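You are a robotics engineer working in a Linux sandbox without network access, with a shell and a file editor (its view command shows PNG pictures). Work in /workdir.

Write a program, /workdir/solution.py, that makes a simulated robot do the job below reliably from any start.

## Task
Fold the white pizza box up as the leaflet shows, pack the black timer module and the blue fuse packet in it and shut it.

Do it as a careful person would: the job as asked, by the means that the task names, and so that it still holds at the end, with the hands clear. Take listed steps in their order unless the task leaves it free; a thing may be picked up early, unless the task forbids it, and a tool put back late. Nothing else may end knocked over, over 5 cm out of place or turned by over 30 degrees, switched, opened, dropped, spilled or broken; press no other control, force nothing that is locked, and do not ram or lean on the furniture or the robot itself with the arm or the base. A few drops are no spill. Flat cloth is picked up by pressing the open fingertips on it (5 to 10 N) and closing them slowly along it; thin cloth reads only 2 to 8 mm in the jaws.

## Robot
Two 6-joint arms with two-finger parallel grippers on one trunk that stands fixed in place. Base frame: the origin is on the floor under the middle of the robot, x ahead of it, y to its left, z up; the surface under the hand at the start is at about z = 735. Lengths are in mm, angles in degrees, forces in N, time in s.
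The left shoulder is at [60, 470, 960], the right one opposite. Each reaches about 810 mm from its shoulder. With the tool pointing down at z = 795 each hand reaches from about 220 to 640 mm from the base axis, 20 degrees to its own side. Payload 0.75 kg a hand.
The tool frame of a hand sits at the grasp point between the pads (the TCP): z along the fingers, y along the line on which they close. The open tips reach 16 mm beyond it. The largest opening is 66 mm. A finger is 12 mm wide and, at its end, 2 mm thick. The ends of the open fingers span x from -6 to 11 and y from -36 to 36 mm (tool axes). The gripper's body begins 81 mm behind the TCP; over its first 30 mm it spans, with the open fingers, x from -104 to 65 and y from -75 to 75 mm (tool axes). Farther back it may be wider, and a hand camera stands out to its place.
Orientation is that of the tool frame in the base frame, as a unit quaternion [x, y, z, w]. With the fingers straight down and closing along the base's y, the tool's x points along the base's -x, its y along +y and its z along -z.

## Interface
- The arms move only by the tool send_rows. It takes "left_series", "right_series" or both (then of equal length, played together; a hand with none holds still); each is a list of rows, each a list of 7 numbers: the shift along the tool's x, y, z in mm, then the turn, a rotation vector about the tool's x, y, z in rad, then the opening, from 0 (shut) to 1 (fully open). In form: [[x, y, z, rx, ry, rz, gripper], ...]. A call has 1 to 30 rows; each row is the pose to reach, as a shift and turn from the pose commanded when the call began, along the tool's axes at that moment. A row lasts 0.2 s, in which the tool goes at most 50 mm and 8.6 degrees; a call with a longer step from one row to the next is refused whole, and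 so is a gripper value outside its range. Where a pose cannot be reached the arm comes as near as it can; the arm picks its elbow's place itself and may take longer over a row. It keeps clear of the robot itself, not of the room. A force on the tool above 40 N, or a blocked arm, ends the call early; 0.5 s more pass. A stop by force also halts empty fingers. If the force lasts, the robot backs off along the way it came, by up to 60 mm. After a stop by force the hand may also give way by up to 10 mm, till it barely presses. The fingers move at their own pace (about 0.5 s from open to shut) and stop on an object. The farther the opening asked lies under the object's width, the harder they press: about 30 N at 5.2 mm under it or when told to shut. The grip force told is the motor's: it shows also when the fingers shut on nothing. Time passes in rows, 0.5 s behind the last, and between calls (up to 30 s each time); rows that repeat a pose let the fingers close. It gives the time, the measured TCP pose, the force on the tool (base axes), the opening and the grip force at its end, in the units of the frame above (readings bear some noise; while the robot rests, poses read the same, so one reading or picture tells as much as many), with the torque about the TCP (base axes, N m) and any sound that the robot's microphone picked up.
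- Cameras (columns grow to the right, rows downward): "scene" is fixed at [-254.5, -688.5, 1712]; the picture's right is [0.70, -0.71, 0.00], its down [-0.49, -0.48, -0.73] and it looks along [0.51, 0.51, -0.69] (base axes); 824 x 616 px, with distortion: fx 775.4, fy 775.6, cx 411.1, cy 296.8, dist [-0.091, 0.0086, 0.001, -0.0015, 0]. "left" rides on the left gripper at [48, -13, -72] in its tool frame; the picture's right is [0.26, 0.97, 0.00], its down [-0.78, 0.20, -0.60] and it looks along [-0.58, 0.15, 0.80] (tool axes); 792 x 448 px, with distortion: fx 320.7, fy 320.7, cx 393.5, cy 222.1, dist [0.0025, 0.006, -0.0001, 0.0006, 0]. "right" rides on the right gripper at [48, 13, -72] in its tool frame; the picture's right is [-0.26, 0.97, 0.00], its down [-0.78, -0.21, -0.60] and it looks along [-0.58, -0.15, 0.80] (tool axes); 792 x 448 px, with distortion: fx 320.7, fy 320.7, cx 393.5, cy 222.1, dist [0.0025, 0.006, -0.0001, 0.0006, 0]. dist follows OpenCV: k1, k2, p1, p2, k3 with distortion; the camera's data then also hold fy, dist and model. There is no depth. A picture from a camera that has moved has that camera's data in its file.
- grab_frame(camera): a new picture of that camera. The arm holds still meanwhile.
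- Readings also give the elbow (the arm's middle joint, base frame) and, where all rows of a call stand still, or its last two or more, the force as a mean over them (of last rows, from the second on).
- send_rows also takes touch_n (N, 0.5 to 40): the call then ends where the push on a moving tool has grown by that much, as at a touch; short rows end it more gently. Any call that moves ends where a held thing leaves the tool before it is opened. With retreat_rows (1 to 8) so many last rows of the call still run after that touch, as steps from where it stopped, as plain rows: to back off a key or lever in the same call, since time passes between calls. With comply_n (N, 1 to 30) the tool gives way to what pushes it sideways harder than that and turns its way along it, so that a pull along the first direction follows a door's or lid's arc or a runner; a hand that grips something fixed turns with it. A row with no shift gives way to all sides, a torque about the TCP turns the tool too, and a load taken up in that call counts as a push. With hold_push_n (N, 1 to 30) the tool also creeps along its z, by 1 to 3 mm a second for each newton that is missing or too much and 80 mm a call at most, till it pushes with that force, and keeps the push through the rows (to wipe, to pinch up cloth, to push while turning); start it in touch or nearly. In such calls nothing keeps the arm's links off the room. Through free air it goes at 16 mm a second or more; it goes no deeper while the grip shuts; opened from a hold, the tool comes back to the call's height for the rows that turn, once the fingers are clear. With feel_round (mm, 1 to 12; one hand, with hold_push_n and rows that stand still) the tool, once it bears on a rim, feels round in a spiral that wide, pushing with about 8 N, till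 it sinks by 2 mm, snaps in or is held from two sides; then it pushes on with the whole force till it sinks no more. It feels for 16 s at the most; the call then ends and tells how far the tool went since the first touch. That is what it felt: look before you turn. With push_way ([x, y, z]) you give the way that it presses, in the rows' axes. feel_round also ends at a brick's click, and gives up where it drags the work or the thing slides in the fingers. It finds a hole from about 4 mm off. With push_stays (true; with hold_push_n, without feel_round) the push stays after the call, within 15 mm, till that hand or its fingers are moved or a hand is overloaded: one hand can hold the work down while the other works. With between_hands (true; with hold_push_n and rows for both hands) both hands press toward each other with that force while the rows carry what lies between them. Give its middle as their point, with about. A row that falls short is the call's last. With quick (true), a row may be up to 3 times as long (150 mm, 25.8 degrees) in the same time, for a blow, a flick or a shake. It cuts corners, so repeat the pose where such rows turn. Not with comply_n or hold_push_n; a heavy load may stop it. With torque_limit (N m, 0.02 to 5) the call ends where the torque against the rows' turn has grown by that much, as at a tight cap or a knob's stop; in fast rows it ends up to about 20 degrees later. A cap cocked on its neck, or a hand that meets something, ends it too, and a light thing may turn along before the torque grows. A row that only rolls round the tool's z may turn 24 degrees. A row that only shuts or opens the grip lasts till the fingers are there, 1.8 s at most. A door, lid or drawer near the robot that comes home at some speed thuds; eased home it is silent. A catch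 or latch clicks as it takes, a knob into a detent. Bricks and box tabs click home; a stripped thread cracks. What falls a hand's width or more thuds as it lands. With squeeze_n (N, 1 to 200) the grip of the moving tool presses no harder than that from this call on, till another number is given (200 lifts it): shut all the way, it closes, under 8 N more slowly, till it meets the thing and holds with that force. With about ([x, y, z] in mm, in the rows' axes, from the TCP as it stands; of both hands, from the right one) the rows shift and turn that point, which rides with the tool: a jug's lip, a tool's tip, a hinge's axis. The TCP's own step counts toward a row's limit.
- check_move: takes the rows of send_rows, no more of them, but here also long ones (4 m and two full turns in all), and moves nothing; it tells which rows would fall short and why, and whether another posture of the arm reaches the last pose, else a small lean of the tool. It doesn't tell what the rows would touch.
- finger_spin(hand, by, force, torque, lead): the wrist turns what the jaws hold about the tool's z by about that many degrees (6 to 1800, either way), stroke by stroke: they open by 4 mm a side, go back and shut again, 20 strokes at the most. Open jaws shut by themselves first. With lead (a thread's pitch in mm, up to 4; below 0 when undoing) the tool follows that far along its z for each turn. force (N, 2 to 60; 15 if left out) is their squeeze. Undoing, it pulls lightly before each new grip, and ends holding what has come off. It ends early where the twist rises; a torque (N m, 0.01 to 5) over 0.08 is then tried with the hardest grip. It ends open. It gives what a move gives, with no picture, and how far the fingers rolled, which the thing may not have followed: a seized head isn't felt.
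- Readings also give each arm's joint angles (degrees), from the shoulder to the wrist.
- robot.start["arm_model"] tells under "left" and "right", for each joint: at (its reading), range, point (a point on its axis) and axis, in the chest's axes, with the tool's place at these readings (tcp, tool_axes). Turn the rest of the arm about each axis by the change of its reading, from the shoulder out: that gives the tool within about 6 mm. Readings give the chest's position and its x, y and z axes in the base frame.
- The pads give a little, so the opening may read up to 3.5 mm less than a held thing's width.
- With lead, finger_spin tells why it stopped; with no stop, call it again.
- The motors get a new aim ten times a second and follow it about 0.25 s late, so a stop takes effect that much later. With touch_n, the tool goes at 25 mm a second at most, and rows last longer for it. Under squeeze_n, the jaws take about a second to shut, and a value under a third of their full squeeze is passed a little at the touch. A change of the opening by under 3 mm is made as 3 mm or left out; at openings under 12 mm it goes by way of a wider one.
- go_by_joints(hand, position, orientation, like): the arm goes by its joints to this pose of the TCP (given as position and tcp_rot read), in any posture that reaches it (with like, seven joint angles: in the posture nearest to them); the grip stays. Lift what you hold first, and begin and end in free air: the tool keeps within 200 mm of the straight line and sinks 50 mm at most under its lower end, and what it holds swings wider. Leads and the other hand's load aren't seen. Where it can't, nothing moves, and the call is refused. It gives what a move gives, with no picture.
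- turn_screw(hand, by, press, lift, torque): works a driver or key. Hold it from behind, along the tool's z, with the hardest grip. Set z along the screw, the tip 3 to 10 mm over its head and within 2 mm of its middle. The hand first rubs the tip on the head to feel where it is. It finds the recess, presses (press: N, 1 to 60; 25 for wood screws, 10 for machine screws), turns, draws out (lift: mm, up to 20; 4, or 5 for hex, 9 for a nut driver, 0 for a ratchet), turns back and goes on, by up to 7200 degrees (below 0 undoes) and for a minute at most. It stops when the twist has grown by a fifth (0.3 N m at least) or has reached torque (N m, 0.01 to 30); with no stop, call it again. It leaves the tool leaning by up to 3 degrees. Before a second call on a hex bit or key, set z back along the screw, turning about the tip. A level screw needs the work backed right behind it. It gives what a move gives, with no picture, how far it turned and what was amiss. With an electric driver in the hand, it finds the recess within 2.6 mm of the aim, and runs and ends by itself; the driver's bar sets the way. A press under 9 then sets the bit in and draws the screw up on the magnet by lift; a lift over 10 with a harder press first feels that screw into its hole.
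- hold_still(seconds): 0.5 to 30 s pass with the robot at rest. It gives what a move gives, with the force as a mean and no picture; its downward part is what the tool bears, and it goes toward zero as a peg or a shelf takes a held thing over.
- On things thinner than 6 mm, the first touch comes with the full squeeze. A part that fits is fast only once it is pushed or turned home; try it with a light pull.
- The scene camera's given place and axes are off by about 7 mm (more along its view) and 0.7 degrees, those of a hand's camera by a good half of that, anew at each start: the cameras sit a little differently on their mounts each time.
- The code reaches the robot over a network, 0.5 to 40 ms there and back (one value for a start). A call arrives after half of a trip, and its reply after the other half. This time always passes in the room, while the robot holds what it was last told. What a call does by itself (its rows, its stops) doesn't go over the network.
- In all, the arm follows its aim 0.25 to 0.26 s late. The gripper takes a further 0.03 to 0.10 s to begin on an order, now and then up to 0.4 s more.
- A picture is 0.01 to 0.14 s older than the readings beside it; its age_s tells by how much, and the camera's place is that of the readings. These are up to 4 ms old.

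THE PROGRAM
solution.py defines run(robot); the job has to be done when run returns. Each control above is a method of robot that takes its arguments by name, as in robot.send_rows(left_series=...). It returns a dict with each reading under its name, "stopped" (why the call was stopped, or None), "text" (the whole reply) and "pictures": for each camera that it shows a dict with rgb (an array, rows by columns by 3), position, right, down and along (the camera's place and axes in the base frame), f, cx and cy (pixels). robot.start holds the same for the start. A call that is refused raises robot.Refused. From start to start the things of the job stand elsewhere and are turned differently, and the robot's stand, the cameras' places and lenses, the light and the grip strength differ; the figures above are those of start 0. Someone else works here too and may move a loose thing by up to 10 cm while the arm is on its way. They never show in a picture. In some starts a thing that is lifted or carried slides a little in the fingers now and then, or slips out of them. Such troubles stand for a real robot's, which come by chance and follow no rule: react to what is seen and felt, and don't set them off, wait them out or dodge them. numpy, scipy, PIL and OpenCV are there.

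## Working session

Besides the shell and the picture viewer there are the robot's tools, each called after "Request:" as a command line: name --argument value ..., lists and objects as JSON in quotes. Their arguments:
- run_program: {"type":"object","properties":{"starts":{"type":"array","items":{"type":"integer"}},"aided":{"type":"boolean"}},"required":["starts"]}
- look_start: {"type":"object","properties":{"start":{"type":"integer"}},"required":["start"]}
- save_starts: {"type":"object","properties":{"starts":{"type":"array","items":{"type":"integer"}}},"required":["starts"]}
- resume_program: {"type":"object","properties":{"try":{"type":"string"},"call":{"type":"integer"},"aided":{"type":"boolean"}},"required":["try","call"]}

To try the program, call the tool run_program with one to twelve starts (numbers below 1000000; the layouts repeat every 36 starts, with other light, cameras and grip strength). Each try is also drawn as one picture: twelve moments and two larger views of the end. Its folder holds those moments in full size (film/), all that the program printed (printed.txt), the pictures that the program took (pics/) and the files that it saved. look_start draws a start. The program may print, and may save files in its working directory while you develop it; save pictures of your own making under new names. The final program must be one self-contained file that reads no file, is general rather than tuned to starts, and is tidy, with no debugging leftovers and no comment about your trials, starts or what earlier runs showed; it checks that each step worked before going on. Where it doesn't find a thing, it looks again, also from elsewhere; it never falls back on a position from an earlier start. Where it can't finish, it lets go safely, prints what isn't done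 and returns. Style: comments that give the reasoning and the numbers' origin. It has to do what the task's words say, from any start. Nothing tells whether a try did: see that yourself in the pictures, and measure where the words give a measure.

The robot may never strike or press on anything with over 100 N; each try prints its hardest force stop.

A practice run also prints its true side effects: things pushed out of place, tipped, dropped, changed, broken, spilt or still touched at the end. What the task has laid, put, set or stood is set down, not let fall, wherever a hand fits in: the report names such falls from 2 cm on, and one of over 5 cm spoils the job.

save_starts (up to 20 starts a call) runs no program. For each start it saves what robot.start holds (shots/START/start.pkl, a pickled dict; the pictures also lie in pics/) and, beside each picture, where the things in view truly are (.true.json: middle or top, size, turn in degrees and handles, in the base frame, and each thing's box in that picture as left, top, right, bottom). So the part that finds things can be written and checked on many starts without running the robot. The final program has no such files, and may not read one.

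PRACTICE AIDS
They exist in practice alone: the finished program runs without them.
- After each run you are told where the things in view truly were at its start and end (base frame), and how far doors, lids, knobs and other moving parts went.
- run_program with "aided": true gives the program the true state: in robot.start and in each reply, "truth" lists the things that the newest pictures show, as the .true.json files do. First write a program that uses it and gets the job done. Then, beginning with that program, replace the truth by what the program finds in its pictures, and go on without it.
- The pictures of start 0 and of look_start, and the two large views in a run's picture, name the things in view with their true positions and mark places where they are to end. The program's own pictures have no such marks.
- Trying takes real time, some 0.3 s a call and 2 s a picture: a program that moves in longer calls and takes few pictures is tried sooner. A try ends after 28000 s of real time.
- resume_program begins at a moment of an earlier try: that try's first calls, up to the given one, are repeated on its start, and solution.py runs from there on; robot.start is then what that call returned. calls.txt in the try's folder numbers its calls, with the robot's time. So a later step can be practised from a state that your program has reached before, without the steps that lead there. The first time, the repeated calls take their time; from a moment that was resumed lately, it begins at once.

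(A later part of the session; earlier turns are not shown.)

```bash
cd /workdir && cmp solution.py final_073.py && sed -n 460,940p solution.py
```

```text
                    arm.sent = commands[done - 1][:2]
                self.restate()
            else:
                for arm in self.arms:
                    arm.forget()
                self.restate()
                raise Trouble(faults[0])


# ---------------------------------------------------------------- the box
def both_halves(points):
    return points + [(-u, v) for u, v in points[::-1]]


# The flat blank in (u, v), measured in close pictures. For each panel: the panel that it hangs on,
# the middle of that crease, the direction from the crease to the free edge, and the outline.
CARD = 3.
PANELS = {
    'base': (None, (0, 0), (0, 0), both_halves([(91.5, -61.5), (91.5, 61.5)])),
    'front': ('base', (0, -61.5), (0, -1), both_halves([(92.8, -104.5), (92.8, -61.5)])),
    'top': ('front', (0, -104.5), (0, -1), both_halves([(88.9, -111.3), (88.9, -104.5)])),
    'inner': ('top', (0, -111.3), (0, -1), both_halves(
        [(33, -152.3), (34, -155.3), (67, -155.3), (68, -152.3), (85.4, -152.3), (88.5, -111.3)])),
    'back': ('base', (0, 61.5), (0, 1), both_halves([(91.45, 61.5), (91.45, 104.7)])),
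    'lid': ('back', (0, 104.7), (0, 1), both_halves([(87.9, 104.7), (87.9, 217.7)])),
    'flap': ('lid', (0, 217.7), (0, 1), both_halves([(82.3, 217.7), (70.8, 252.2)]))}
PANELS.update({
    name + tag: (parent, (s * crease[0], crease[1]), (s * way[0], way[1]), [(s * u, v) for u, v in outline][::s])
    for s, tag in ((-1, '-'), (1, '+')) for name, parent, crease, way, outline in (
        ('side', 'base', (91.5, 0), (1, 0), [(91.5, -58.4), (134.3, -58.4), (134.3, 58.4), (91.5, 58.4)]),
        ('front ear', 'side' + tag, (113.3, -58.2), (0, -1),
         [(94.5, -114.1), (122.3, -114.1), (132.2, -94), (132.2, -58.2), (94.5, -58.2)]),
        ('back ear', 'side' + tag, (113.3, 58.2), (0, 1),
         [(94.5, 58.2), (132.3, 58.2), (132.3, 88.5), (122.5, 108.4), (94.5, 108.4)]),
        ('wing', 'lid', (86.9, 173), (1, 0),
         [(86.9, 110.3), (94, 111.5), (100.6, 116.2), (109.3, 126.3), (116.3, 137.9), (121.9, 149.5),
          (121.9, 197.3), (86.9, 211.2)]))})
SLOTS = [[(u, -52.8), (u + 36.6, -52.8), (u + 36.6, -57.45), (u, -57.45)] for u in (-68.5, 31.9)]
NAMES = list(PANELS)
PARENT = [NAMES.index(parent) if parent else -1 for parent, *_ in PANELS.values()]
CREASE = np.array([[*panel[1], 0.] for panel in PANELS.values()])
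AXIS = np.array([[way[1], -way[0], 0.] for _, _, way, _ in PANELS.values()])
WALL = 46.    # height of the rolled front wall
ROLLED = {'front': 89., 'top': 83., 'inner': 96.}    # its creases once the tabs are in the slots
SHUT = {'back': 87., 'lid': 94., 'flap': 86.}    # the lid's once the flap is tucked in behind it


def family(i):
    """A panel and all those that it hangs on."""
    return [i] + family(PARENT[i]) if i >= 0 else []


CARRIES = np.array([[j in family(i) for i in range(len(NAMES))] for j in range(len(NAMES))])


def covers(name, point, margin=0.):
    return cv2.pointPolygonTest(np.float32(PANELS[name][3]), (float(point[0]), float(point[1])), True) > -margin


def panel_points():
    """Points about 10 mm apart all over the card, and the panel of each."""
    found = []
    for i, name in enumerate(NAMES):
        low, high = np.min(PANELS[name][3], 0), np.max(PANELS[name][3], 0)
        grid = product(*(np.linspace(a, b, int((b - a) / 11) + 2) for a, b in zip(low, high)))
        found += [(u, v, 0, i) for u, v in grid if covers(name, (u, v), 2)]
    return np.array(found)[:, :3], np.array(found)[:, 3].astype(int)


POINTS, POINT_PANEL = panel_points()


class Box:
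    """Where the base lies (x, y, yaw) and how far each crease is folded."""

    def __init__(self, place=(0, 0, 0), angles=()):
        self.place = np.array(place, float)
        self.angle = {**dict.fromkeys(NAMES, 0.), **dict(angles)}
        self.R, self.origin = Rz(self.place[2]), np.array([*self.place[:2], 0])
        self.U, self.V = self.R.T[:2]

    def but(self, angles=(), place=None):
        return Box(self.place if place is None else place, {**self.angle, **dict(angles)})

    def total(self, *names):
        return sum(self.angle[name] for name in names)

    @property
    def rolled(self):
        """Let go without being latched, the front wall springs back to about 52 degrees."""
        return self.angle['front'] > 78 and self.total(*ROLLED) > 240

    @property
    def raised(self):
        """Swung upright and let go, the back wall springs back to about 45 degrees."""
        return self.total('back', 'lid') >= 33

    @property
    def shut(self):
        """Let go without being tucked in, back wall and lid spring back to about 50 degrees each."""
        return self.rolled and self.angle['back'] > 72 and self.total('back', 'lid') > 160

    def locked(self):
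        """The angles that the latched front wall and the tucked flap leave no choice in."""
        walls = {name + tag: 89.5 for name in ('side', 'front ear') for tag in '-+'}
        return {**ROLLED, **walls, **{name: SHUT[name] for name in ('back', 'flap') if self.shut}} if self.rolled else {}

    def at(self, u, v, h=0.):
        return self.origin + self.R @ [u, v, TABLE + h]

    def local(self, point):
        return (point - self.at(0, 0)) @ self.R

    def placed(self, pose):
        """A pose worked out for a box at the origin, carried over to this one."""
        return pose.but(point=self.origin + self.R @ pose.point, R=self.R @ pose.R, load=self.R @ pose.load)

    def frames(self):
        """For every panel the turn and shift that take (u, v, 0) of the blank to its middle plane."""
        R, t = rmat(AXIS * np.array([self.angle[name] for name in NAMES])[:, None]), np.zeros((len(NAMES), 3))
        R[0], t[0] = self.R, self.at(0, 0, CARD / 2)
        for i, parent in list(enumerate(PARENT))[1:]:
            R[i] = R[parent] @ R[i]
            t[i] = t[parent] + (R[parent] - R[i]) @ CREASE[i]
        return R, t

    def on(self, name, u, v, side=0):
        """A point of a panel, on its inner face (side 1) or outer face (-1), and the panel's axes."""
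        R, t = (part[NAMES.index(name)] for part in self.frames())
        return t + R @ [u, v, side * CARD / 2], R

    def crease(self, name):
        """Middle of a crease, the way its panel points when unfolded, and the panel's depth."""
        parent, crease, way, outline = PANELS[name]
        point, R = self.on(parent, *crease)
        return point, R @ [*way, 0], ((np.array(outline) - crease) @ way).max()

    def points(self):
        R, t = self.frames()
        return t[POINT_PANEL] + np.einsum('nij,nj->ni', R[POINT_PANEL], POINTS)

    def rim(self):
        """The corners of all panels, and points 15 mm apart at most between them."""
        rings = (t + np.array(PANELS[name][3]) @ R[:, :2].T for name, R, t in zip(NAMES, *self.frames()))
        return np.vstack([np.linspace(a, b, int(norm(b - a) / 15) + 1, False)
                          for ring in rings for a, b in zip(ring, np.roll(ring, -1, 0))])

    def standing(self):
        """Small balls that cover whatever stands up from the table."""
        points = self.points()
        return np.insert(points[points[:, 2] > TABLE + 8], 3, 3., axis=1)


# ---------------------------------------------------------------- seeing the box
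class View:
    """A picture, with the camera's position p and axes R (right, down, along)."""

    def __init__(self, picture, p=None, R=None):
        self.picture, self.rgb = picture, np.float32(picture['rgb'])
        self.p = np.array(picture['position'], float) if p is None else p
        self.R = np.column_stack([picture[axis] for axis in ('right', 'down', 'along')]) if R is None else R
        grey = cv2.GaussianBlur(self.rgb.mean(2), (0, 0), .6)
        self.white = max(np.percentile(grey, 98), 150)
        # Logarithms, so that an edge counts the same in shadow. Brown cut edges are darkest in blue.
        self.bright, self.blue = np.log(grey + 8), np.log(cv2.GaussianBlur(self.rgb[..., 2], (0, 0), .6) + 8)
        # The robot is black and, unlike a cut edge or a slot, broad.
        robot = cv2.morphologyEx(np.uint8(grey < .3 * self.white), cv2.MORPH_OPEN, np.ones((9, 9), np.uint8))
        self.clear = 1 - cv2.dilate(robot, np.ones((11, 11), np.uint8))

    def move(self, change):
        self.p, self.R = self.p + change[:3], rmat(change[3:]) @ self.R

    def project(self, points):
        x, y, depth = np.moveaxis((points - self.p) @ self.R, -1, 0)
        x, y = (np.clip(c / np.maximum(depth, 1), -1.6, 1.6) for c in (x, y))
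        (k1, k2, p1, p2, k3), r2, lens = self.picture['dist'], x * x + y * y, self.picture
        radial = 1 + r2 * (k1 + r2 * (k2 + r2 * k3))
        return np.stack([lens['f'] * (x * radial + 2 * p1 * x * y + p2 * (r2 + 2 * x * x)) + lens['cx'],
                         lens['fy'] * (y * radial + 2 * p2 * x * y + p1 * (r2 + 2 * y * y)) + lens['cy']], -1)

    def sees(self, pixels):
        return sample(self.clear, pixels, 0, 'constant') > 0


def sample(image, pixels, order=1, mode='nearest'):
    return map_coordinates(image, [pixels[..., 1], pixels[..., 0]], order=order, mode=mode)


def outline_points():
    """Points 6 mm apart along all outlines: panel, (u, v, 0), outward direction, and the panel whose
    crease runs there (-1 on a cut edge)."""
    found = []
    for i, ring in [*enumerate(panel[3] for panel in PANELS.values()), *((0, slot) for slot in SLOTS)]:
        joined = [j for j in range(len(NAMES)) if i == PARENT[j] or j == PARENT[i]] if ring not in SLOTS else []
        for a, b in zip(np.array(ring), np.roll(ring, -1, 0)):
            out, count = unit(np.array([b[1] - a[1], a[0] - b[0]])), int(norm(b - a) / 6)
            for point in (a + (b - a) * (k + .5) / count for k in range(count)):
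                crease = max((max(i, j) for j in joined if covers(NAMES[j], point + out)), default=-1)
                found.append((i, *point, 0, *out, 0, crease))
    found = np.array(found)
    return found[:, 0].astype(int), found[:, 1:4], found[:, 4:7], found[:, 7].astype(int)


EDGE_PANEL, EDGE_POINT, EDGE_OUT, EDGE_CREASE = outline_points()
CORNER = np.array([-140, -160])    # (u, v) of the first cell of the 1 mm masks of the panels
MASKS = np.array([cv2.fillPoly(np.zeros((420, 281), np.uint8), [np.int32(np.round(panel[3] - CORNER))], 1)
                  for panel in PANELS.values()], bool)


def card_on_ray(eye, points, R, t):
    """For every panel and point: how far behind the point the line of sight meets that panel (nan: nowhere)."""
    eyes, rays = np.einsum('pi,pij->pj', eye - t, R), unit(points - eye) @ R
    far = -eyes[:, 2:] / np.where(np.abs(rays[..., 2]) < 1e-6, 1e-6, rays[..., 2])
    cell = np.clip(eyes[:, None, :2] + far[..., None] * rays[..., :2] - CORNER + .5, 0, [280, 419]).astype(int)
    met = MASKS[np.arange(len(R))[:, None], cell[..., 1], cell[..., 0]]
    return np.where(met, far - norm(points - eye, axis=1), np.nan)


class Edges:
    """The edges that a view should show of a box, and how the picture answers across each of them.

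    A face that looks up is lit, so its border is a step from bright to darker. Of a steep panel the
    cut edge itself is seen, as a dark line.
    """

    def __init__(self, view, box, reach, panels=None):
        pick = np.arange(len(EDGE_PANEL)) if panels is None else np.flatnonzero(panels[EDGE_PANEL])
        (R, t), panel, crease = box.frames(), EDGE_PANEL[pick], EDGE_CREASE[pick]
        middle = t[panel] + np.einsum('nij,nj->ni', R[panel], EDGE_POINT[pick])
        out, inner, eye = np.einsum('nij,nj->ni', R[panel], EDGE_OUT[pick]), R[panel, :, 2], unit(view.p - middle)
        facing, cut = (eye * inner).sum(1), (eye * out).sum(1)
        face = inner * np.sign(facing)[:, None]
        step = (face[:, 2] > .45) & (np.abs(facing) > .3)
        # Creases are rounded, so their outer edge lies short of the corner.
        points = middle + CARD / 2 * np.where(crease[:, None] >= 0, .7 * (face + out), face * step[:, None])
        ridge = (facing < -.55) & (face[:, 2] > .8) & (np.array([box.angle[name] for name in NAMES])[crease] > 60)
        other = np.arange(len(NAMES))[:, None] != panel
        ahead, beyond = (np.where(other, card_on_ray(view.p, points + out * d, R, t), np.nan) for d in (-1, 3.5))
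        pixel, scale = view.project(points), view.picture['f'] / norm(view.p - points, axis=1)
        along = view.project(points + np.cross(inner, out)) - pixel
        good = view.sees(pixel) & (norm(along, axis=1) > .4 * scale) & ~(ahead < -3).any(0) & ~(beyond < -5).any(0)
        good &= np.where(crease >= 0, ridge, np.where(step, np.isnan(beyond).all(0) | (cut > .6), cut > .4))
        self.view, self.panel, self.points = view, panel[good], points[good]
        self.pixel, along, step = pixel[good], along[good], step[good]
        across = unit(along[:, ::-1] * [1, -1])
        across *= np.sign(((view.project(self.points + out[good]) - self.pixel) * across).sum(1))[:, None]
        # Pixels that an edge moves across itself for each mm that its point moves along x, y and z.
        self.gain = np.column_stack([((view.project(self.points + d) - self.pixel) * across).sum(1) for d in (X, Y, Z)])
        self.offsets = np.arange(-reach, reach + .1, .5)
        line = self.pixel[:, None] + across[:, None] * self.offsets[:, None]
        half = np.where(step, 1.1, cut[good] * scale[good] * CARD / 2 + 1.3)[:, None, None] * across[:, None]

        def profile(image, rows, side):
            """Averaged over 6 mm of edge, about the pitch of the flutes that show in a cut."""
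            return sum(sample(image, (line + side * half + along[:, None] * d)[rows]) for d in (-2.2, 0, 2.2)) / 3
        contrast = np.zeros(line.shape[:2])
        contrast[step] = profile(view.bright, step, -1) - profile(view.bright, step, 1)
        before, centre, after = (profile(view.blue, ~step, side) for side in (-1, 0, 1))
        contrast[~step] = .7 * np.minimum(before, after) + .15 * (before + after) - centre
        self.answer = np.maximum(contrast, 0) / (np.abs(contrast) + .2) * view.sees(line)

    def peaks(self):
        """Strength and exact offset of the local maxima of the answers."""
        a, b, c = self.answer[:, :-2], self.answer[:, 1:-1], self.answer[:, 2:]
        strength = np.where((b > a) & (b >= c), np.maximum(b - .2, 0), 0)
        return strength, self.offsets[1:-1] + np.clip(.25 * (c - a) / np.maximum(2 * b - a - c, 1e-6), -.25, .25)

    def confirmed(self):
        """Which edges the picture shows within about a pixel of where they should be."""
        strength, offset = self.peaks()
        return ((strength > .12) & (np.abs(offset) < 1.3)).any(1)

    def by_box(self, box):
        """Pixels that each edge moves per mm or degree of x, y, yaw and each crease."""
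        R, t = box.frames()
        axes, hinges = np.einsum('pij,pj->pi', R, AXIS), t + np.einsum('pij,pj->pi', R, CREASE)
        axes[0] = Z
        swing = np.radians(np.cross(axes[:, None], self.points - hinges[:, None]))
        return np.column_stack([self.gain[:, :2], ((swing * self.gain).sum(2) * CARRIES[:, self.panel]).T])

    def by_camera(self):
        return -np.column_stack([self.gain, np.radians(np.cross(self.points - self.view.p, self.gain))])


def fit_edges(edges, slopes, prior, spread, widths):
    """The change of parameters that lays the edges on nearby peaks, looked for in narrowing windows,
    and its information matrix. `prior` and `spread` are what is expected of that change."""
    strength, offset = (np.vstack(part) for part in zip(*(e.peaks() for e in edges)))
    change, pull = np.zeros(len(prior)), np.diag(1 / np.square(spread))
    for width in np.repeat(widths, 3):
        weight = strength * np.exp(-.5 * ((offset - (slopes @ change)[:, None]) / width) ** 2)
        total = weight.sum(1) + 1e-9
        trust = slopes.T * total / (total + .1) / max(width, 1) ** 2
        information = trust @ slopes + pull
        change = np.linalg.solve(information, trust @ ((weight * offset).sum(1) / total) + pull @ prior)
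    return change, information


def search_place(views, box, shift, turn, blur, panels=None):
    """The best place for the box on a grid of shifts and turns, forgiving `blur` pixels."""
    edges = [Edges(view, box, 1.2 * shift + 3 * turn, panels) for view in views]
    answer = maximum_filter1d(np.vstack([e.answer for e in edges]), int(4 * blur) + 1, axis=1)
    slopes = np.vstack([e.by_box(box)[:, :3] for e in edges])
    shifts = np.arange(-(shift // (1.5 * blur)), shift // (1.5 * blur) + 1) * 1.5 * blur
    grid = np.array(list(product(shifts, shifts, np.linspace(-turn, turn, 2 * int(turn / blur * 1.5) + 1))))
    scores = np.zeros(len(grid))
    for slope, row in zip(slopes, answer):
        scores += np.interp(grid @ slope, edges[0].offsets, row, 0, 0)
    return box.but(place=box.place + grid[scores.argmax()])


def merit(views, box, panels=None, reach=1.):
    """Edges that are within `reach` pixels of where the box has them count for it, missing ones against it."""
    return sum(np.clip(Edges(view, box, reach, panels).answer.max(1) * 5 - 1.2, -1, 1).sum() for view in views)


def search_angles(views, box, name, choices, price=.03, reach=1.):
    """The box with each of several sets of angles, those first that the pictures show best.
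    Each degree of change has its price in merit."""
    def score(angles):
        change = sum(abs(angle - box.angle[crease]) for crease, angle in angles.items())
        return merit(views, box.but(angles), CARRIES[NAMES.index(name)], reach) - price * change
    return [box.but(angles) for angles in sorted(choices, key=score, reverse=True)]


def search_crease(views, box, name, price):
    angles = np.arange(-10, 93, 2) if name in ('front', 'back', 'lid') else np.arange(-12, 125, 3)
    return search_angles(views, box, name, [{name: a} for a in angles], price)[0]


def refine(views, box, spread, widths, place_spread=(20, 20, 10), sway=np.zeros((0, 6))):
    """Fit place and creases together. `spread` tells how far each crease may be from where it is,
    and the rows of `sway` how far the cameras may be shifted and turned."""
    box, spread = box.but(box.locked()), {**spread, **dict.fromkeys(box.locked(), .01)}
    expected = np.array([*box.place, *(box.angle[name] for name in NAMES[1:]), *[0] * len(sway)])
    state, spread = expected.copy(), [*place_spread, *(spread.get(name, 1.5) for name in NAMES[1:]), *[1] * len(sway)]
    for window in (widths, (1, .7)):
        edges = [Edges(view, box, 2 * widths[0] + 2) for view in views]
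        slopes = np.vstack([np.hstack([e.by_box(box), e.by_camera() @ sway.T]) for e in edges])
        change = fit_edges(edges, slopes, expected - state, spread, window)[0]
        state += change
        box = Box(state[:3], zip(NAMES[1:], state[3:]))
        for view in views:
            view.move(change[len(NAMES) + 2:] @ sway)
    return box


def refine_close(view, box, loose, fingertip):
    """The same for a close view. In a cramped posture the hand may be tipped by a degree about its fingertips."""
    tips = [[*np.radians(np.cross(axis, view.p - fingertip)), *axis] for axis in (.6 * X, .6 * Y)]
    return refine([view], box, dict.fromkeys(loose, 4), (9, 6, 4, 2.5), (2, 2, 1), np.array([[*Z, 0, 0, 0], *tips]))


def agreement(views, box):
    """For each panel, how many of its edge points the views confirm and how many they should."""
    edges = [Edges(view, box, 2) for view in views]
    panel, confirmed = np.concatenate([e.panel for e in edges]), np.concatenate([e.confirmed() for e in edges])
    return np.bincount(panel, confirmed, len(NAMES)), np.bincount(panel, minlength=len(NAMES))


def locate_camera(view, box, doubt):
    """Move a view's camera, which may be off by `doubt` mm at the box, till the box fits the picture.
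    Returns the information matrix of its shift and turn."""
    found = search_place([view], box, doubt, doubt / 9, 1 + doubt / 20)
    view.p, view.R = box.origin + box.R @ found.R.T @ (view.p - found.origin), box.R @ found.R.T @ view.R
    for widths in ((3 + doubt / 12, 4, 3), (3, 2, 1.4), (1, .7)):
        edges = Edges(view, box, 2 * widths[0] + 2)
        change, information = fit_edges([edges], edges.by_camera(), np.zeros(6), [30] * 3 + [5] * 3, widths)
        view.move(change)
    return information


def fit_front(views, box):
    """The front wall's three creases have to be looked for together: latched, or sprung back part way."""
    curls = ((0, 0), (30, 8), (54, 8), (54, 32), (54, 48), (42, 62))
    loose = [dict(zip(ROLLED, (front, *curl))) for curl in curls for front in range(0, 70, 2)]
    boxes = [box.but(ROLLED), *search_angles(views, box, 'front', loose, reach=1.5)[:4]]
    return max((refine(views, b, dict.fromkeys(ROLLED, 10), (3, 2)) for b in boxes), key=lambda b: merit(views, b))


def fit_lid(views, box):
    """Likewise the back wall and the lid, which show few edges of their own once the wings stand up."""
    loose = [{'back': back, 'lid': lid} for back in range(4, 53, 8) for lid in np.arange(-4, 70, 2.5)]
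    boxes = [refine(views, b, {'back': 5, 'lid': 5}, (4, 3, 2)) for b in search_angles(views, box, 'back', loose, reach=2.5)[:5]]
    boxes = [box.but(SHUT), *(search_crease(views, b, 'flap', .1) for b in boxes)]
    return max((refine(views, b, dict.fromkeys(SHUT, 3), (3, 2)) for b in boxes), key=lambda b: merit(views, b))


def fit_creases(views, box, names):
    """Look for these creases over their whole range, and for any other whose panel is not where it was."""
    for price in (.03, .4):
        # The shut lid hides the top of the front wall, and too little is left to judge that by.
        if not box.shut and ('top' in names or 'front' in names and box.rolled):
            box, names = fit_front(views, box), set(names) - set(ROLLED)
        if 'back' in names and box.total('wing-', 'wing+') > 140:
            box, names = fit_lid(views, box), set(names) - set(SHUT)
        for name in sorted(set(names) - set(box.locked()), key=NAMES.index):
            box = search_crease(views, box, name, price)
        box = refine(views, box, {**dict.fromkeys(NAMES, 2.5), **dict.fromkeys(names, 6)}, (2.5, 1.6))
        confirmed, expected = agreement(views, box)
        names = {NAMES[j] for i in np.flatnonzero((expected >= 6) & (confirmed < .5 * expected)) for j in family(i)[:-1]}
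        if not names:
            break
    return box


def track(views, box, result):
    """The box that the views show, given the last one and the angles that some creases should have now.

    The search spreads out from the last place, since the box may have slipped or been moved.
    """
    shifts = np.array(list(product(range(-110, 111, 55), range(-110, 111, 55), (0, -22, 22))))
    shifts, found = shifts[np.argsort(norm(shifts * [1, 1, 2], axis=1))], []

    def share(candidate):
        confirmed, expected = (n.sum() for n in agreement(views, candidate))
        return confirmed / max(expected, 50)
    for group in (shifts[:1], shifts[1:19], shifts[19:]):
        guesses = [refine(views, search_place(views, box.but(angles, box.place + shift), 36, 13, 2.5), dict.fromkeys(result, 8), (4, 3, 2))
                   for shift in group for angles in ([result, {}] if result else [{}])]
        for guess in sorted(guesses, key=share, reverse=True)[:2]:
            # Looked for over its whole range, a crease may settle on a chance likeness, so the guess competes as well.
            found += [fit_creases(views, guess, names) for names in ([result, ()] if result else [()])]
        if max(map(share, found)) > .75:
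            break
    best = max(found, key=lambda candidate: merit(views, candidate))
    # The shut box shows mostly thin edges, of which fewer are confirmed.
    return best.but(place=(*best.place[:2], wrap(best.place[2]))) if share(best) > (.5 if best.shut else .6) else None


# ---------------------------------------------------------------- the table and what is on it
CELL = 4.
MAP_X, MAP_Y = np.arange(100, 900, CELL), np.arange(-560, 560, CELL)
MAP = np.stack(np.meshgrid(MAP_X, MAP_Y, indexing='ij'), -1)
TRUNK_X, TRUNK_Z = 180., 838.    # front and top of the robot's own trunk


def from_above(view, height, cells=MAP):
    """The colours that a view shows on a level plane, and where it shows that plane steeply enough."""
    points = np.insert(cells, 2, TABLE + height, axis=-1)
    pixels = view.project(points)
    colour = cv2.remap(cv2.GaussianBlur(view.rgb, (0, 0), 1), np.float32(pixels), None, cv2.INTER_LINEAR)
    inside = ((pixels > 0) & (pixels < view.rgb.shape[1::-1])).all(-1) & (unit(view.p - points)[..., 2] > .4)
    return colour, inside & ((points - view.p) @ view.R[:, 2] > 0), view.sees(pixels)


def footprint(box, shape=MAP.shape[:2], corner=MAP[0, 0]):
    """Map of the cells under a box."""
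    cells = np.zeros(shape, np.uint8)
    for name, R, t in zip(NAMES, *box.frames()):
        outline = ((t + np.array(PANELS[name][3]) @ R[:, :2].T)[:, :2] - corner) / CELL
        cv2.fillPoly(cells, [np.int32(outline[:, ::-1] * 16)], 1, shift=4)
    return cells


def grown(cells, by):
    return distance_transform_edt(cells == 0) * CELL <= by


def blank_matches(view):
    """Likely places of the flat blank, best first: white inside its outline, not around it.
    The search ends at the hands' reach of 640 mm, since the leaflet behind that is white too."""
    colour, inside, clear = from_above(view, CARD)
    least = colour.min(2)
    white = np.float32(np.clip((least / np.percentile(least[inside], 97) - .76) * 8, -1, 1) * inside * clear)
    found = []
    for yaw in range(-180, 180, 4):
        shape = footprint(Box((0, 0, yaw)), (151, 151), -75 * CELL)
        ring = grown(shape, 28) & (shape == 0)
        score = cv2.filter2D(white, -1, np.float32(shape / shape.sum() - ring / ring.sum()), borderType=cv2.BORDER_CONSTANT)
        score[norm(MAP, axis=-1) > 640] = -9
        found.append((score.max(), *MAP.reshape(-1, 2)[score.argmax()], yaw))
    best = []
    for _, *place in sorted(found, reverse=True):
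        if all(abs(wrap(place[2] - other.place[2])) > 40 for other in best):
            best.append(Box(place))
    return best[:3]


class Room:
    """Where the table begins and what stands on it, from calibrated views of the flat blank."""
```

```bash
cd /workdir && sed -n 939,1256p solution.py
```

```text
class Room:
    """Where the table begins and what stands on it, from calibrated views of the flat blank."""

    def __init__(self, views, box):
        blank = grown(footprint(box), 8)
        ring = grown(blank, 24) & ~blank
        seen, mat, wood, green = np.zeros((4, *blank.shape))
        for view in views:
            colour, inside, clear = from_above(view, 0)
            colour, clear = np.log(colour + 8), inside & clear
            if (ring & clear).sum() > 100:
                # Tints are taken against the mat beside the blank, which cancels the camera's colour cast.
                r, g, b = np.moveaxis(colour - np.median(colour[ring & clear], 0), -1, 0)
                seen += clear
                mat += clear & (np.abs(r - b) < .11) & (np.abs(2 * g - r - b) < .11) & (g < .3)
                wood += clear & (r - b > .35) & (r > g) & (r - b < .9)
                green += clear & (2 * g - r - b > .2) & (g > r)
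        mat, wood, green = (votes > seen * .5 for votes in (mat, wood, green))
        mat = cv2.morphologyEx(np.uint8(mat), cv2.MORPH_OPEN, np.ones((3, 3), np.uint8)) > 0
        labels = cv2.connectedComponents(np.uint8(mat | blank))[1]
        mat &= labels == labels[blank][0]
        # The mat begins a centimetre behind the table's edge; the blank hides some of that line.
        first = mat.argmax(0)
        usable = mat.any(0) & ~blank[first - 2, np.arange(len(first))] & (seen[first - 2, np.arange(len(first))] > 0)
        if usable.sum() < 20:
            raise Trouble('the edge of the table was not seen')
        self.line = least_squares(lambda c: np.polyval(c, MAP_Y[usable]) - MAP_X[first[usable]],
                                  [0, np.percentile(MAP_X[first[usable]], 30)], loss='cauchy', f_scale=3).x
        taken = ~(mat | wood | blank) & (seen > 0) & (self.on_table(MAP) > 20)
        taken = cv2.morphologyEx(np.uint8(taken), cv2.MORPH_OPEN, np.ones((5, 5), np.uint8)) > 0
        self.board = np.median(MAP[green & taken], 0) if (green & taken).sum() > 50 else None
        low = np.zeros_like(taken) if self.board is None else norm(MAP - self.board, axis=-1) < 190
        self.to_any, self.to_tall = (distance_transform_edt(~cells) * CELL for cells in (taken, taken & ~low))

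    def on_table(self, points):
        """How far points lie behind the table's front edge."""
        return points[..., 0] - np.polyval(self.line, points[..., 1])

    def look_up(self, distances, points):
        cell = np.clip((points[..., :2] - MAP[0, 0]) / CELL + .5, 0, np.array(distances.shape) - 1).astype(int)
        return distances[cell[..., 0], cell[..., 1]]

    def card_room(self, points):
        """How far points of the card keep from other things and from the robot."""
        return np.minimum(self.look_up(self.to_any, points), points[..., 0] - TRUNK_X).min(-1)

    def hand_room(self, centres, radii):
        """The same for the balls of a hand, which may pass over the board and its goods (26 mm high)."""
        low = np.maximum(self.look_up(self.to_any, centres), centres[..., 2] - TABLE - 26)
        return (np.minimum(np.minimum(low, self.look_up(self.to_tall, centres) + 15), trunk_room(centres)) - radii).min(-1)


def trunk_room(points):
    """Distance from the trunk, less the 14 mm that the robot's own check keeps from it and the 6 mm
    by which a pressing hand is commanded beyond its place."""
    return np.hypot(np.maximum(points[..., 0] - TRUNK_X, 0), np.maximum(points[..., 2] - TRUNK_Z, 0)) - 20


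def detail(image):
    """What is left of a picture in cells of 1 mm without its broad shading."""
    return cv2.GaussianBlur(np.float32(image), (0, 0), 1.5) - cv2.GaussianBlur(np.float32(image), (0, 0), 6)


class Good:
    """A block to be packed. Seen from above it shows a `pattern` in the `measure` of red, green and blue.
    Only what shows at all of its `levels` counts, which takes its sides out of a slanting view."""
    NEARBY = np.stack(np.meshgrid(*[np.arange(-190., 191)] * 2, indexing='ij'), -1)
    CHEQUER = .02 * (-1) ** NEARBY.sum(-1)    # laid over a picture, it keeps faint likenesses from scoring

    def __init__(self, name, size, squeeze, levels, measure, pattern):
        self.name, self.size, self.squeeze = name, np.array(size, float), squeeze
        self.levels, self.measure, self.pattern = levels, measure, detail(pattern)
        self.foot = self.yaw = None

    def corners(self):
        return self.foot + np.array(list(product((-.5, .5), (-.5, .5), (0,)))) * self.size @ Rz(self.yaw).T

    def match(self, view, near, floor, yaws):
        """The best correlation with the pattern on one floor, and the foot and the yaw that give it."""
        colour = np.array([from_above(view, floor + level, near + self.NEARBY)[0] for level in self.levels])
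        measure, found = detail(self.measure(*np.moveaxis(colour + 8, -1, 0)).min(0)), []
        for yaw in yaws:
            cells = self.NEARBY @ Rz(yaw)[:2, :2].T
            turned = cv2.remap(measure, np.float32(cells[..., ::-1] + 190), None, cv2.INTER_LINEAR) + self.CHEQUER
            _, score, _, corner = cv2.minMaxLoc(cv2.matchTemplate(np.float32(turned), self.pattern, cv2.TM_CCOEFF_NORMED))
            i, j = np.add(corner[::-1], np.array(self.pattern.shape) // 2)
            found.append((score, *(near + cells[i, j]), TABLE + floor, yaw))
        return max(found)

    def find(self, view, near, box):
        """It lies on the box's floor, on the 9 mm board if there is green around it, or on the table.
        One that has slipped from the fingers may also lie on a wall, where it looks larger.
        The goods correlate to about 0.85, other things to 0.6 at the most."""
        score, *foot, yaw = max(self.match(view, near[:2], floor, range(0, 360, 8)) for floor in (5, WALL))
        red, green, blue = np.moveaxis(from_above(view, 9, foot[:2] + Rz(np.arange(0, 360, 5))[None, :, :2, 0] * 42)[0], -1, 0)
        beyond = (np.abs(box.local(foot)[:2]) - [90, 60]).max()
        floor = CARD if beyond < 0 else 9. * (np.mean(green * green > 1.15 * red * blue) > .15)
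        yaws = yaw + np.add.outer(range(0, 360, 90), range(-6, 7, 2)).ravel()    # the label is nearly square
        score, *foot, yaw = max(self.match(view, near[:2], h, yaws) for h in (floor, WALL)[:1 + (abs(beyond) < 45)])
        if score > .65:
            self.foot, self.yaw = np.array(foot), wrap(yaw)
        return score > .65

    def unmoved(self, view):
        """From close by the fingers hide part of it, so a weaker likeness will do."""
        score, *foot, _ = self.match(view, self.foot[:2], self.foot[2] - TABLE, self.yaw + np.arange(-8, 9, 4))
        return score > .5 and norm(foot - self.foot) < 9


def goods():
    """The timer's top is glossy and may look grey, so it is known by its label and its digits, as measured in
    close pictures. The fuse packet is blue all round; it is a light carton, to be held softly."""
    face = np.zeros((65, 39))
    face[34:63, 7:33], face[8:25, 14:26] = 1, .55
    return [Good('timer module', (66, 40, 17), 10, [17], lambda r, g, b: np.sqrt((r + g + b) / 300), face),
            Good('fuse packet', (50, 34, 16), 6, [0, 16], lambda r, g, b: np.clip(np.log(b * b / r / g) / 2, 0, .6),
                 np.pad(np.ones((51, 35)), 8))]


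# ---------------------------------------------------------------- looking
def outward(arm, point):
    return unit((point - SHOULDER[arm.hand]) * [1, 1, 0])


def parked(arm):
    return Pose(np.array([300, -370 * SIGN[arm.hand], TABLE + 250]), frame(-Z, Y), TIP, OPEN)


def viewing(arm, target, R, distance):
    """The pose that shows a target in the strip of the picture that the fingers leave free."""
    place, axes = MOUNT[arm.hand]
    return Pose(target - distance * R @ axes @ unit(np.array([0, -.4, 1])), R, place, OPEN)


def reachable(arm, pose, margin=5):
    balls = pose.balls()
    return (joint_room(arm.hand, pose.p[None], pose.R[None]) > margin
            and (np.minimum(trunk_room(balls) + 16, balls[:, 2] - TABLE - 50) - balls[:, 3]).min() > 30)


def posts(arm):
    """Poses high over the arm's own half of the table from which to look at the box."""
    s = -SIGN[arm.hand]
    for x, y, h, tilt, roll in product((240, 300, 360, 420), (130, 200, 280), (210, 270, 330), (0, 15, 30), range(-80, 81, 20)):
        point = np.array([x, s * y, TABLE + h])
        out = outward(arm, point)
        pose = Pose(point, leaning(out, tilt, np.cross(Z, out)) @ Rz(roll), TIP, OPEN)
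        if reachable(arm, pose) and (pose.balls() @ [0, s, 0, -1]).min() > 35:
            yield pose


class Eyes:
    """Keeps track of the box."""
    # Errors to expect in Arm.cal, from the robot's description.
    CAL_SPREAD = np.repeat([2.5, 4, .4, 5, .6], [6, 3, 3, 3, 2])

    def __init__(self, bot):
        self.bot, self.box, self.room, self.alarmed = bot, Box(), None, False
        self.posts = {arm: list(posts(arm)) for arm in bot.arms}

    def view(self, camera):
        picture = self.bot.call('grab_frame', camera=camera)['pictures'][camera]
        return View(picture) if camera == 'scene' else View(picture, *getattr(self.bot, camera).camera())

    def aside(self, *arms):
        self.bot.travel({arm: parked(arm) for arm in arms}, 200)

    def lookouts(self, box, changed=(), rank=0):
        """The two lookouts, one for each hand, that show a box best, above all the creases that have changed."""
        points, weight = box.points()[::3], 1 + 3 * CARRIES[[NAMES.index(name) for name in changed]].any(0)[POINT_PANEL[::3]]
        shown = []
        for arm in self.bot.arms:
            place, axes = MOUNT[arm.hand]
            rays = points - np.array([pose.p + pose.R @ place for pose in self.posts[arm]])[:, None]
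            x, y, depth = np.moveaxis(rays @ np.array([pose.R @ axes for pose in self.posts[arm]]), -1, 0)
            # The open fingers leave a strip along the top of the picture and a band down its middle.
            free = (np.abs(x) < 1.1 * depth) & (np.abs(y) < .64 * depth) & ((y < -.27 * depth) | (np.abs(x) < .28 * depth))
            shown.append(free * np.minimum(-unit(rays)[..., 2], .85) ** 2 / np.maximum(depth, 300))
        firsts = np.argsort(-shown[0] @ weight)[rank * 25:][:25]
        worth = np.array([np.sqrt(shown[0][i] + shown[1]) @ weight for i in firsts])
        i, j = np.unravel_index(np.argsort(-worth, axis=None)[rank * 200], worth.shape)
        return {arm: self.posts[arm][k] for arm, k in zip(self.bot.arms, (firsts[i], j))}

    def calibration_poses(self, arm, count):
        """Views of the blank that differ from each other as much as the joints allow.
        They aim at its middle, or also at its ends if the arm hardly reaches that."""
        poses = []
        for aims in ((-20, 110), (-110, 200), (-200, 290)):
            for v, tilt, side, roll, distance in product(aims, (0, 20, 42), (-60, 0, 60), range(-150, 151, 30), (220, 330)):
                target = self.box.at(0, v)
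                out = outward(arm, target)
                pose = viewing(arm, target, leaning(Rz(side) @ out, tilt, np.cross(Z, out)) @ Rz(roll), distance)
                # The hand stays on the robot's side of the blank's far edge, where nothing can stand.
                near = pose.balls()[:, 0].max() < self.box.at(0, 50)[0] + 90
                if near and reachable(arm, pose, 10) and pose.point[2] > target[2] + distance * .7:
                    poses.append(pose)
            if len(poses) >= 2 * count:
                break
        else:
            raise Trouble(f'the blank lies too far from the {arm.hand} arm')
        q = np.array([arm.joints_for(pose) for pose in poses]) * [3, 2, 2, 1, 1.5, .6]
        chosen = [int(norm(q - q.mean(0), axis=1).argmin())]
        while len(chosen) < count:
            chosen.append(int(cdist(q, q[chosen]).min(1).argmax()))
        return [poses[i] for i in sorted(chosen, key=lambda i: q[i, 5])]

    def shot(self, arm, doubt, hints=()):
        """Take a picture and measure where its camera is, relative to the blank. None if nothing fits.
        With `hints`, the blank's place is not known yet, and the whole picture is searched as well."""
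        view = self.view(arm.hand)
        p, R = view.p, view.R
        for box in [*hints, *blank_matches(view)] if hints else [self.box]:
            for tip in (0 * X, 4 * X, -4 * X, 4 * Y, -4 * Y):
                view.p, view.R = box.at(0, 50) + rmat(tip) @ (p - box.at(0, 50)), rmat(tip) @ R
                information = locate_camera(view, box, doubt)
                confirmed, expected = (n.sum() for n in agreement([view], box))
                if confirmed > max(50, .85 * expected):
                    # The arm itself repeats to about 0.3 mm and 0.1 degrees, however sharp the picture is.
                    doubts = np.linalg.inv(information) * .25 + np.diag(np.repeat([.3, .1], 3) ** 2)
                    self.box = box
                    return dict(arm=arm, q=arm.q, view=view, p=box.local(view.p), R=box.R.T @ view.R,
                                weight=np.linalg.cholesky(np.linalg.inv(doubts)).T)

    def fit_arms(self, shots):
        """Find the arms' errors and the blank's place that explain the shots. Returns each shot's misfit."""
        arms = [arm for arm in self.bot.arms if any(shot['arm'] is arm for shot in shots)]

        def misfits(x):
            box, cals, out = Box(x[:3]), dict(zip(arms, x[3:].reshape(-1, 17))), []
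            for shot in shots:
                p, R = shot['arm'].camera(shot['q'], cals[shot['arm']])
                out += [*shot['weight'] @ [*(p - box.at(*shot['p'])), *rvec(R @ shot['R'].T @ box.R.T)]]
            return np.concatenate([out, (x[:3] - self.box.place) / [25, 25, 3], *(c / self.CAL_SPREAD for c in cals.values())])
        fit = least_squares(misfits, np.concatenate([self.box.place, *(arm.cal for arm in arms)]), method='lm')
        self.box = Box(fit.x[:3])
        for arm, cal in zip(arms, fit.x[3:].reshape(-1, 17)):
            arm.cal = cal
            arm.goal = Pose(arm.point(), arm.tool()[1], TIP, arm.goal.width)
        return norm(fit.fun[:6 * len(shots)].reshape(-1, 6), axis=1)

    def find_blank(self):
        """The arms may hide the blank from the scene camera, so that only hints at where a hand should look."""
        self.aside(*self.bot.arms)
        hints = blank_matches(self.view('scene'))
        for box, arm in product([hints[0], Box((420, 40, 0)), *hints[1:]], self.bot.arms):
            self.bot.travel({arm: self.lookouts(box)[arm]}, 90)
            found = self.shot(arm, 70, hints)
            self.aside(arm)
            if found:
                return
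        raise Trouble('the blank was not found')

    def calibrate(self):
        """Find the flat blank, calibrate both arms on it and map the table."""
        for _ in range(3):
            self.find_blank()
            shots = []
            for arm in self.bot.arms:
                own = []
                for pose in [self.lookouts(self.box)[arm], *self.calibration_poses(arm, 9)]:
                    self.bot.travel({arm: pose}, 90)
                    if shot := self.shot(arm, 70 if len(own) < 2 else 30):
                        own.append(shot)
                        self.fit_arms(own)
                self.aside(arm)
                shots += own
            # Shots that disagree mean that the blank was moved meanwhile.
            misfit = self.fit_arms(shots) if shots else []
            if all(sum(shot['arm'] is arm and m < 8 for shot, m in zip(shots, misfit)) >= 7 for arm in self.bot.arms):
                for shot in shots:
                    shot['view'].p, shot['view'].R = self.box.at(*shot['p']), self.box.R @ shot['R']
                self.room = Room([shot['view'] for shot in shots], self.box)
                return
        raise Trouble('the arms could not be calibrated on the blank')

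    def lies_well(self):
        return lying_room(self.room, self.box, self.box.place[None])[0] > 4

    def headroom(self, result=()):
        """A height at which the fingertips pass over the box."""
        return max(*(box.points()[:, 2].max() - TABLE + 35 for box in (self.box, self.box.but(result))), 70)

    def glance(self, arm, loose=(), strict=False):
        """Check and sharpen the box's place with the camera of a hand that is already near it."""
        view = self.view(arm.hand)
        box = refine_close(view, self.box, loose, arm.point())
        confirmed, expected = (n.sum() for n in agreement([view], box))
        if confirmed > .6 * expected:
            self.box = box
        if strict:
            # A second alarm in a row is ignored: the look from above has then found the box in place.
            self.alarmed = not self.alarmed and expected > 15 and confirmed < .45 * expected
            if self.alarmed:
                raise Trouble('the box is no longer where it was')

    def look(self, result, rank, turn):
        """Find the box again from above, after a step that should have brought its creases to `result`."""
        self.bot.travel(self.lookouts(self.box.but(result), result, rank), self.headroom(result))
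        box = track([self.view(arm.hand) for arm in self.bot.arms], self.box.but(place=self.box.place + [0, 0, turn]), result)
        if box is None:
            raise Trouble('the box was not seen')
        self.box = box

    def search(self, good, targets):
        """Look for one of the goods with the right hand's camera, from above each target in turn."""
        arm, card = self.bot.right, self.box.standing()[None]
        for target in (np.array([*xy[:2], TABLE]) for xy in targets):
            out = outward(arm, target)
            poses = (viewing(arm, target, leaning(out, tilt, np.cross(Z, out)) @ Rz(roll), distance)
                     for tilt, distance, roll in product((10, 25, 40), (260, 330), (0, 45, -45, 90, -90)))
            pose = next((x for x in poses if reachable(arm, x) and gaps(x.balls()[None], card)[0, 0] > 15), None)
            if pose:
                self.bot.travel({arm: pose}, self.headroom())
                if good.find(self.view('right'), target, self.box):
                    return
        raise Trouble(f'the {good.name} was not found')
```

```bash
cd /workdir && cat tmp/un.py; echo ------; cat tmp/t104.py; echo ------; cat tmp/t81.py; echo -----; ls runs/075_start383 runs/075_start383/pics | head -80; ls runs/075_start383/pics | wc -l
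```

```text
"""Offline access to unaided tries: calibration from their pictures, and their looks."""
from lib import *
import os,re
def truth0(l):
    for c in('scene','left','right'):
        for x in json.load(open(f'/workdir/shots/{l}/pics/000_{c}.true.json'))['things']:
            if x['name']=='white pizza box': return np.array([*x['centre'][:2],x['yaw']])
def listing(run):
    P=sorted((int(os.path.basename(p).split('_')[0]),os.path.basename(p)[:-4].split('_')[1],p) for p in glob.glob(f'/workdir/runs/{run}/pics/*.png'))
    return [x for x in P if x[0] and x[1]!='scene']
class FA(Arm):
    def __init__(s,hand): s.hand,s.cal,s._q=hand,np.zeros(17),None;s.goal=Pose(X,np.eye(3))
    q=property(lambda s:s._q)
    def view(s,p):
        pic=load(p);v=View(pic);place,axes=MOUNT[s.hand];U,_,Vt=np.linalg.svd(v.R@axes.T);R=U@Vt;s._q=solve(s.hand,v.p-R@place,R)[0]
        return View(pic,*s.camera())
def pairs(run):
    P=listing(run);return [(b[0],a[2],b[2]) for a,b in zip(P,P[1:]) if a[1]=='left' and b[1]=='right' and b[0]==a[0]+1]
def arms(run):
    f=f'/workdir/runs/{run}/cal.pkl';A={h:FA(h) for h in('left','right')}
    if os.path.exists(f'/workdir/runs/{run}/state.pkl'): c=pickle.load(open(f'/workdir/runs/{run}/state.pkl','rb'))['cal']
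    elif os.path.exists(f): c=pickle.load(open(f,'rb'))
    else:
        E=Eyes.__new__(Eyes);E.bot=type('B',(),dict(arms=tuple(A.values())));E.box=Box(truth0(int(run.split('start')[1])%36));first=pairs(run)[0][0]-1;shots=[]
        for h in A:
            own=[]
            for n,cam,p in listing(run):
                if n<first and cam==h:
                    E.view=lambda c:A[h].view(p)
                    if s:=E.shot(A[h],70 if len(own)<2 else 30): own.append(s);E.fit_arms(own)
            shots+=own
        E.fit_arms(shots);c=[a.cal for a in A.values()];pickle.dump(c,open(f,'wb'))
    for a,x in zip(A.values(),c): a.cal=x
    return A
def views(run,n,A=None):
    A=A or arms(run);(_,l,r),=[x for x in pairs(run) if x[0]==n];return [A['left'].view(l),A['right'].view(r)]
WALLS={**ROLLED,**{k+t:89.5 for k in('side','front ear','back ear') for t in'-+'},'wing-':97.,'wing+':97.}
def show(b): return f"{b.place} "+' '.join(f'{k}{b.angle[k]:.0f}' for k in('back','lid','flap','wing-','wing+','side-','side+','front','top','inner'))
------
from un import *
run=sys.argv[1];P=listing(run);pr=[x[0] for x in pairs(run)];last=0
for n in pr:
    print(n,[f'{a}{c[0]}' for a,c,_ in P if last<a<n-1],n-last,end=' | ');last=n
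------
import sys,json,cv2,numpy as np,os
# t81.py RUN_startN x,y  n1 n2 ... : crops around the box of the look pairs (n = second picture's number)
def crop(p,c,S=330,span=400):
    j=json.load(open(p[:-3]+'json'));im=cv2.imread(p);d=np.array(c)-j['position'];z=d@j['along']
    x,y=j['f']*(d@j['right'])/z+j['cx'],j['f']*(d@j['down'])/z+j['cy'];k=S/(j['f']*span/z)
    r=cv2.warpAffine(im,np.array([[k,0,S/2-k*x],[0,k,S/2-k*y]]),(S,S));cv2.putText(r,os.path.basename(p),(4,18),0,.5,(0,0,255),1);return r
d='runs/'+sys.argv[1]+'/pics/';c=[*eval(sys.argv[2]),760]
T=[]
for n in sys.argv[3:]:
    for m in (int(n)-1,int(n)):
        for cam in('left','right','scene'):
            p=f'{d}{m:03d}_{cam}.png'
            if os.path.exists(p): T.append(crop(p,c))
while len(T)%4: T.append(T[0]*0)
cv2.imwrite('tmp/o.png',np.vstack([np.hstack(T[i:i+4]) for i in range(0,len(T),4)]))
-----
runs/075_start383:
calls.txt
film
film.png
pics
printed.txt
solution.py

runs/075_start383/pics:
000_left.json
000_left.png
000_right.json
000_right.png
000_scene.json
000_scene.png
004_scene.json
004_scene.png
008_left.json
008_left.png
015_left.json
015_left.png
018_left.json
018_left.png
020_left.json
020_left.png
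023_left.json
023_left.png
025_left.json
025_left.png
028_left.json
028_left.png
030_left.json
030_left.png
033_left.json
033_left.png
037_left.json
037_left.png
039_left.json
039_left.png
044_right.json
044_right.png
046_right.json
046_right.png
049_right.json
049_right.png
052_right.json
052_right.png
054_right.json
054_right.png
057_right.json
057_right.png
059_right.json
059_right.png
062_right.json
062_right.png
064_right.json
064_right.png
067_right.json
067_right.png
071_scene.json
071_scene.png
075_left.json
075_left.png
082_left.json
082_left.png
084_left.json
084_left.png
087_left.json
087_left.png
089_left.json
089_left.png
091_left.json
091_left.png
094_left.json
094_left.png
096_left.json
096_left.png
098_left.json
098_left.png
102_left.json
138
```

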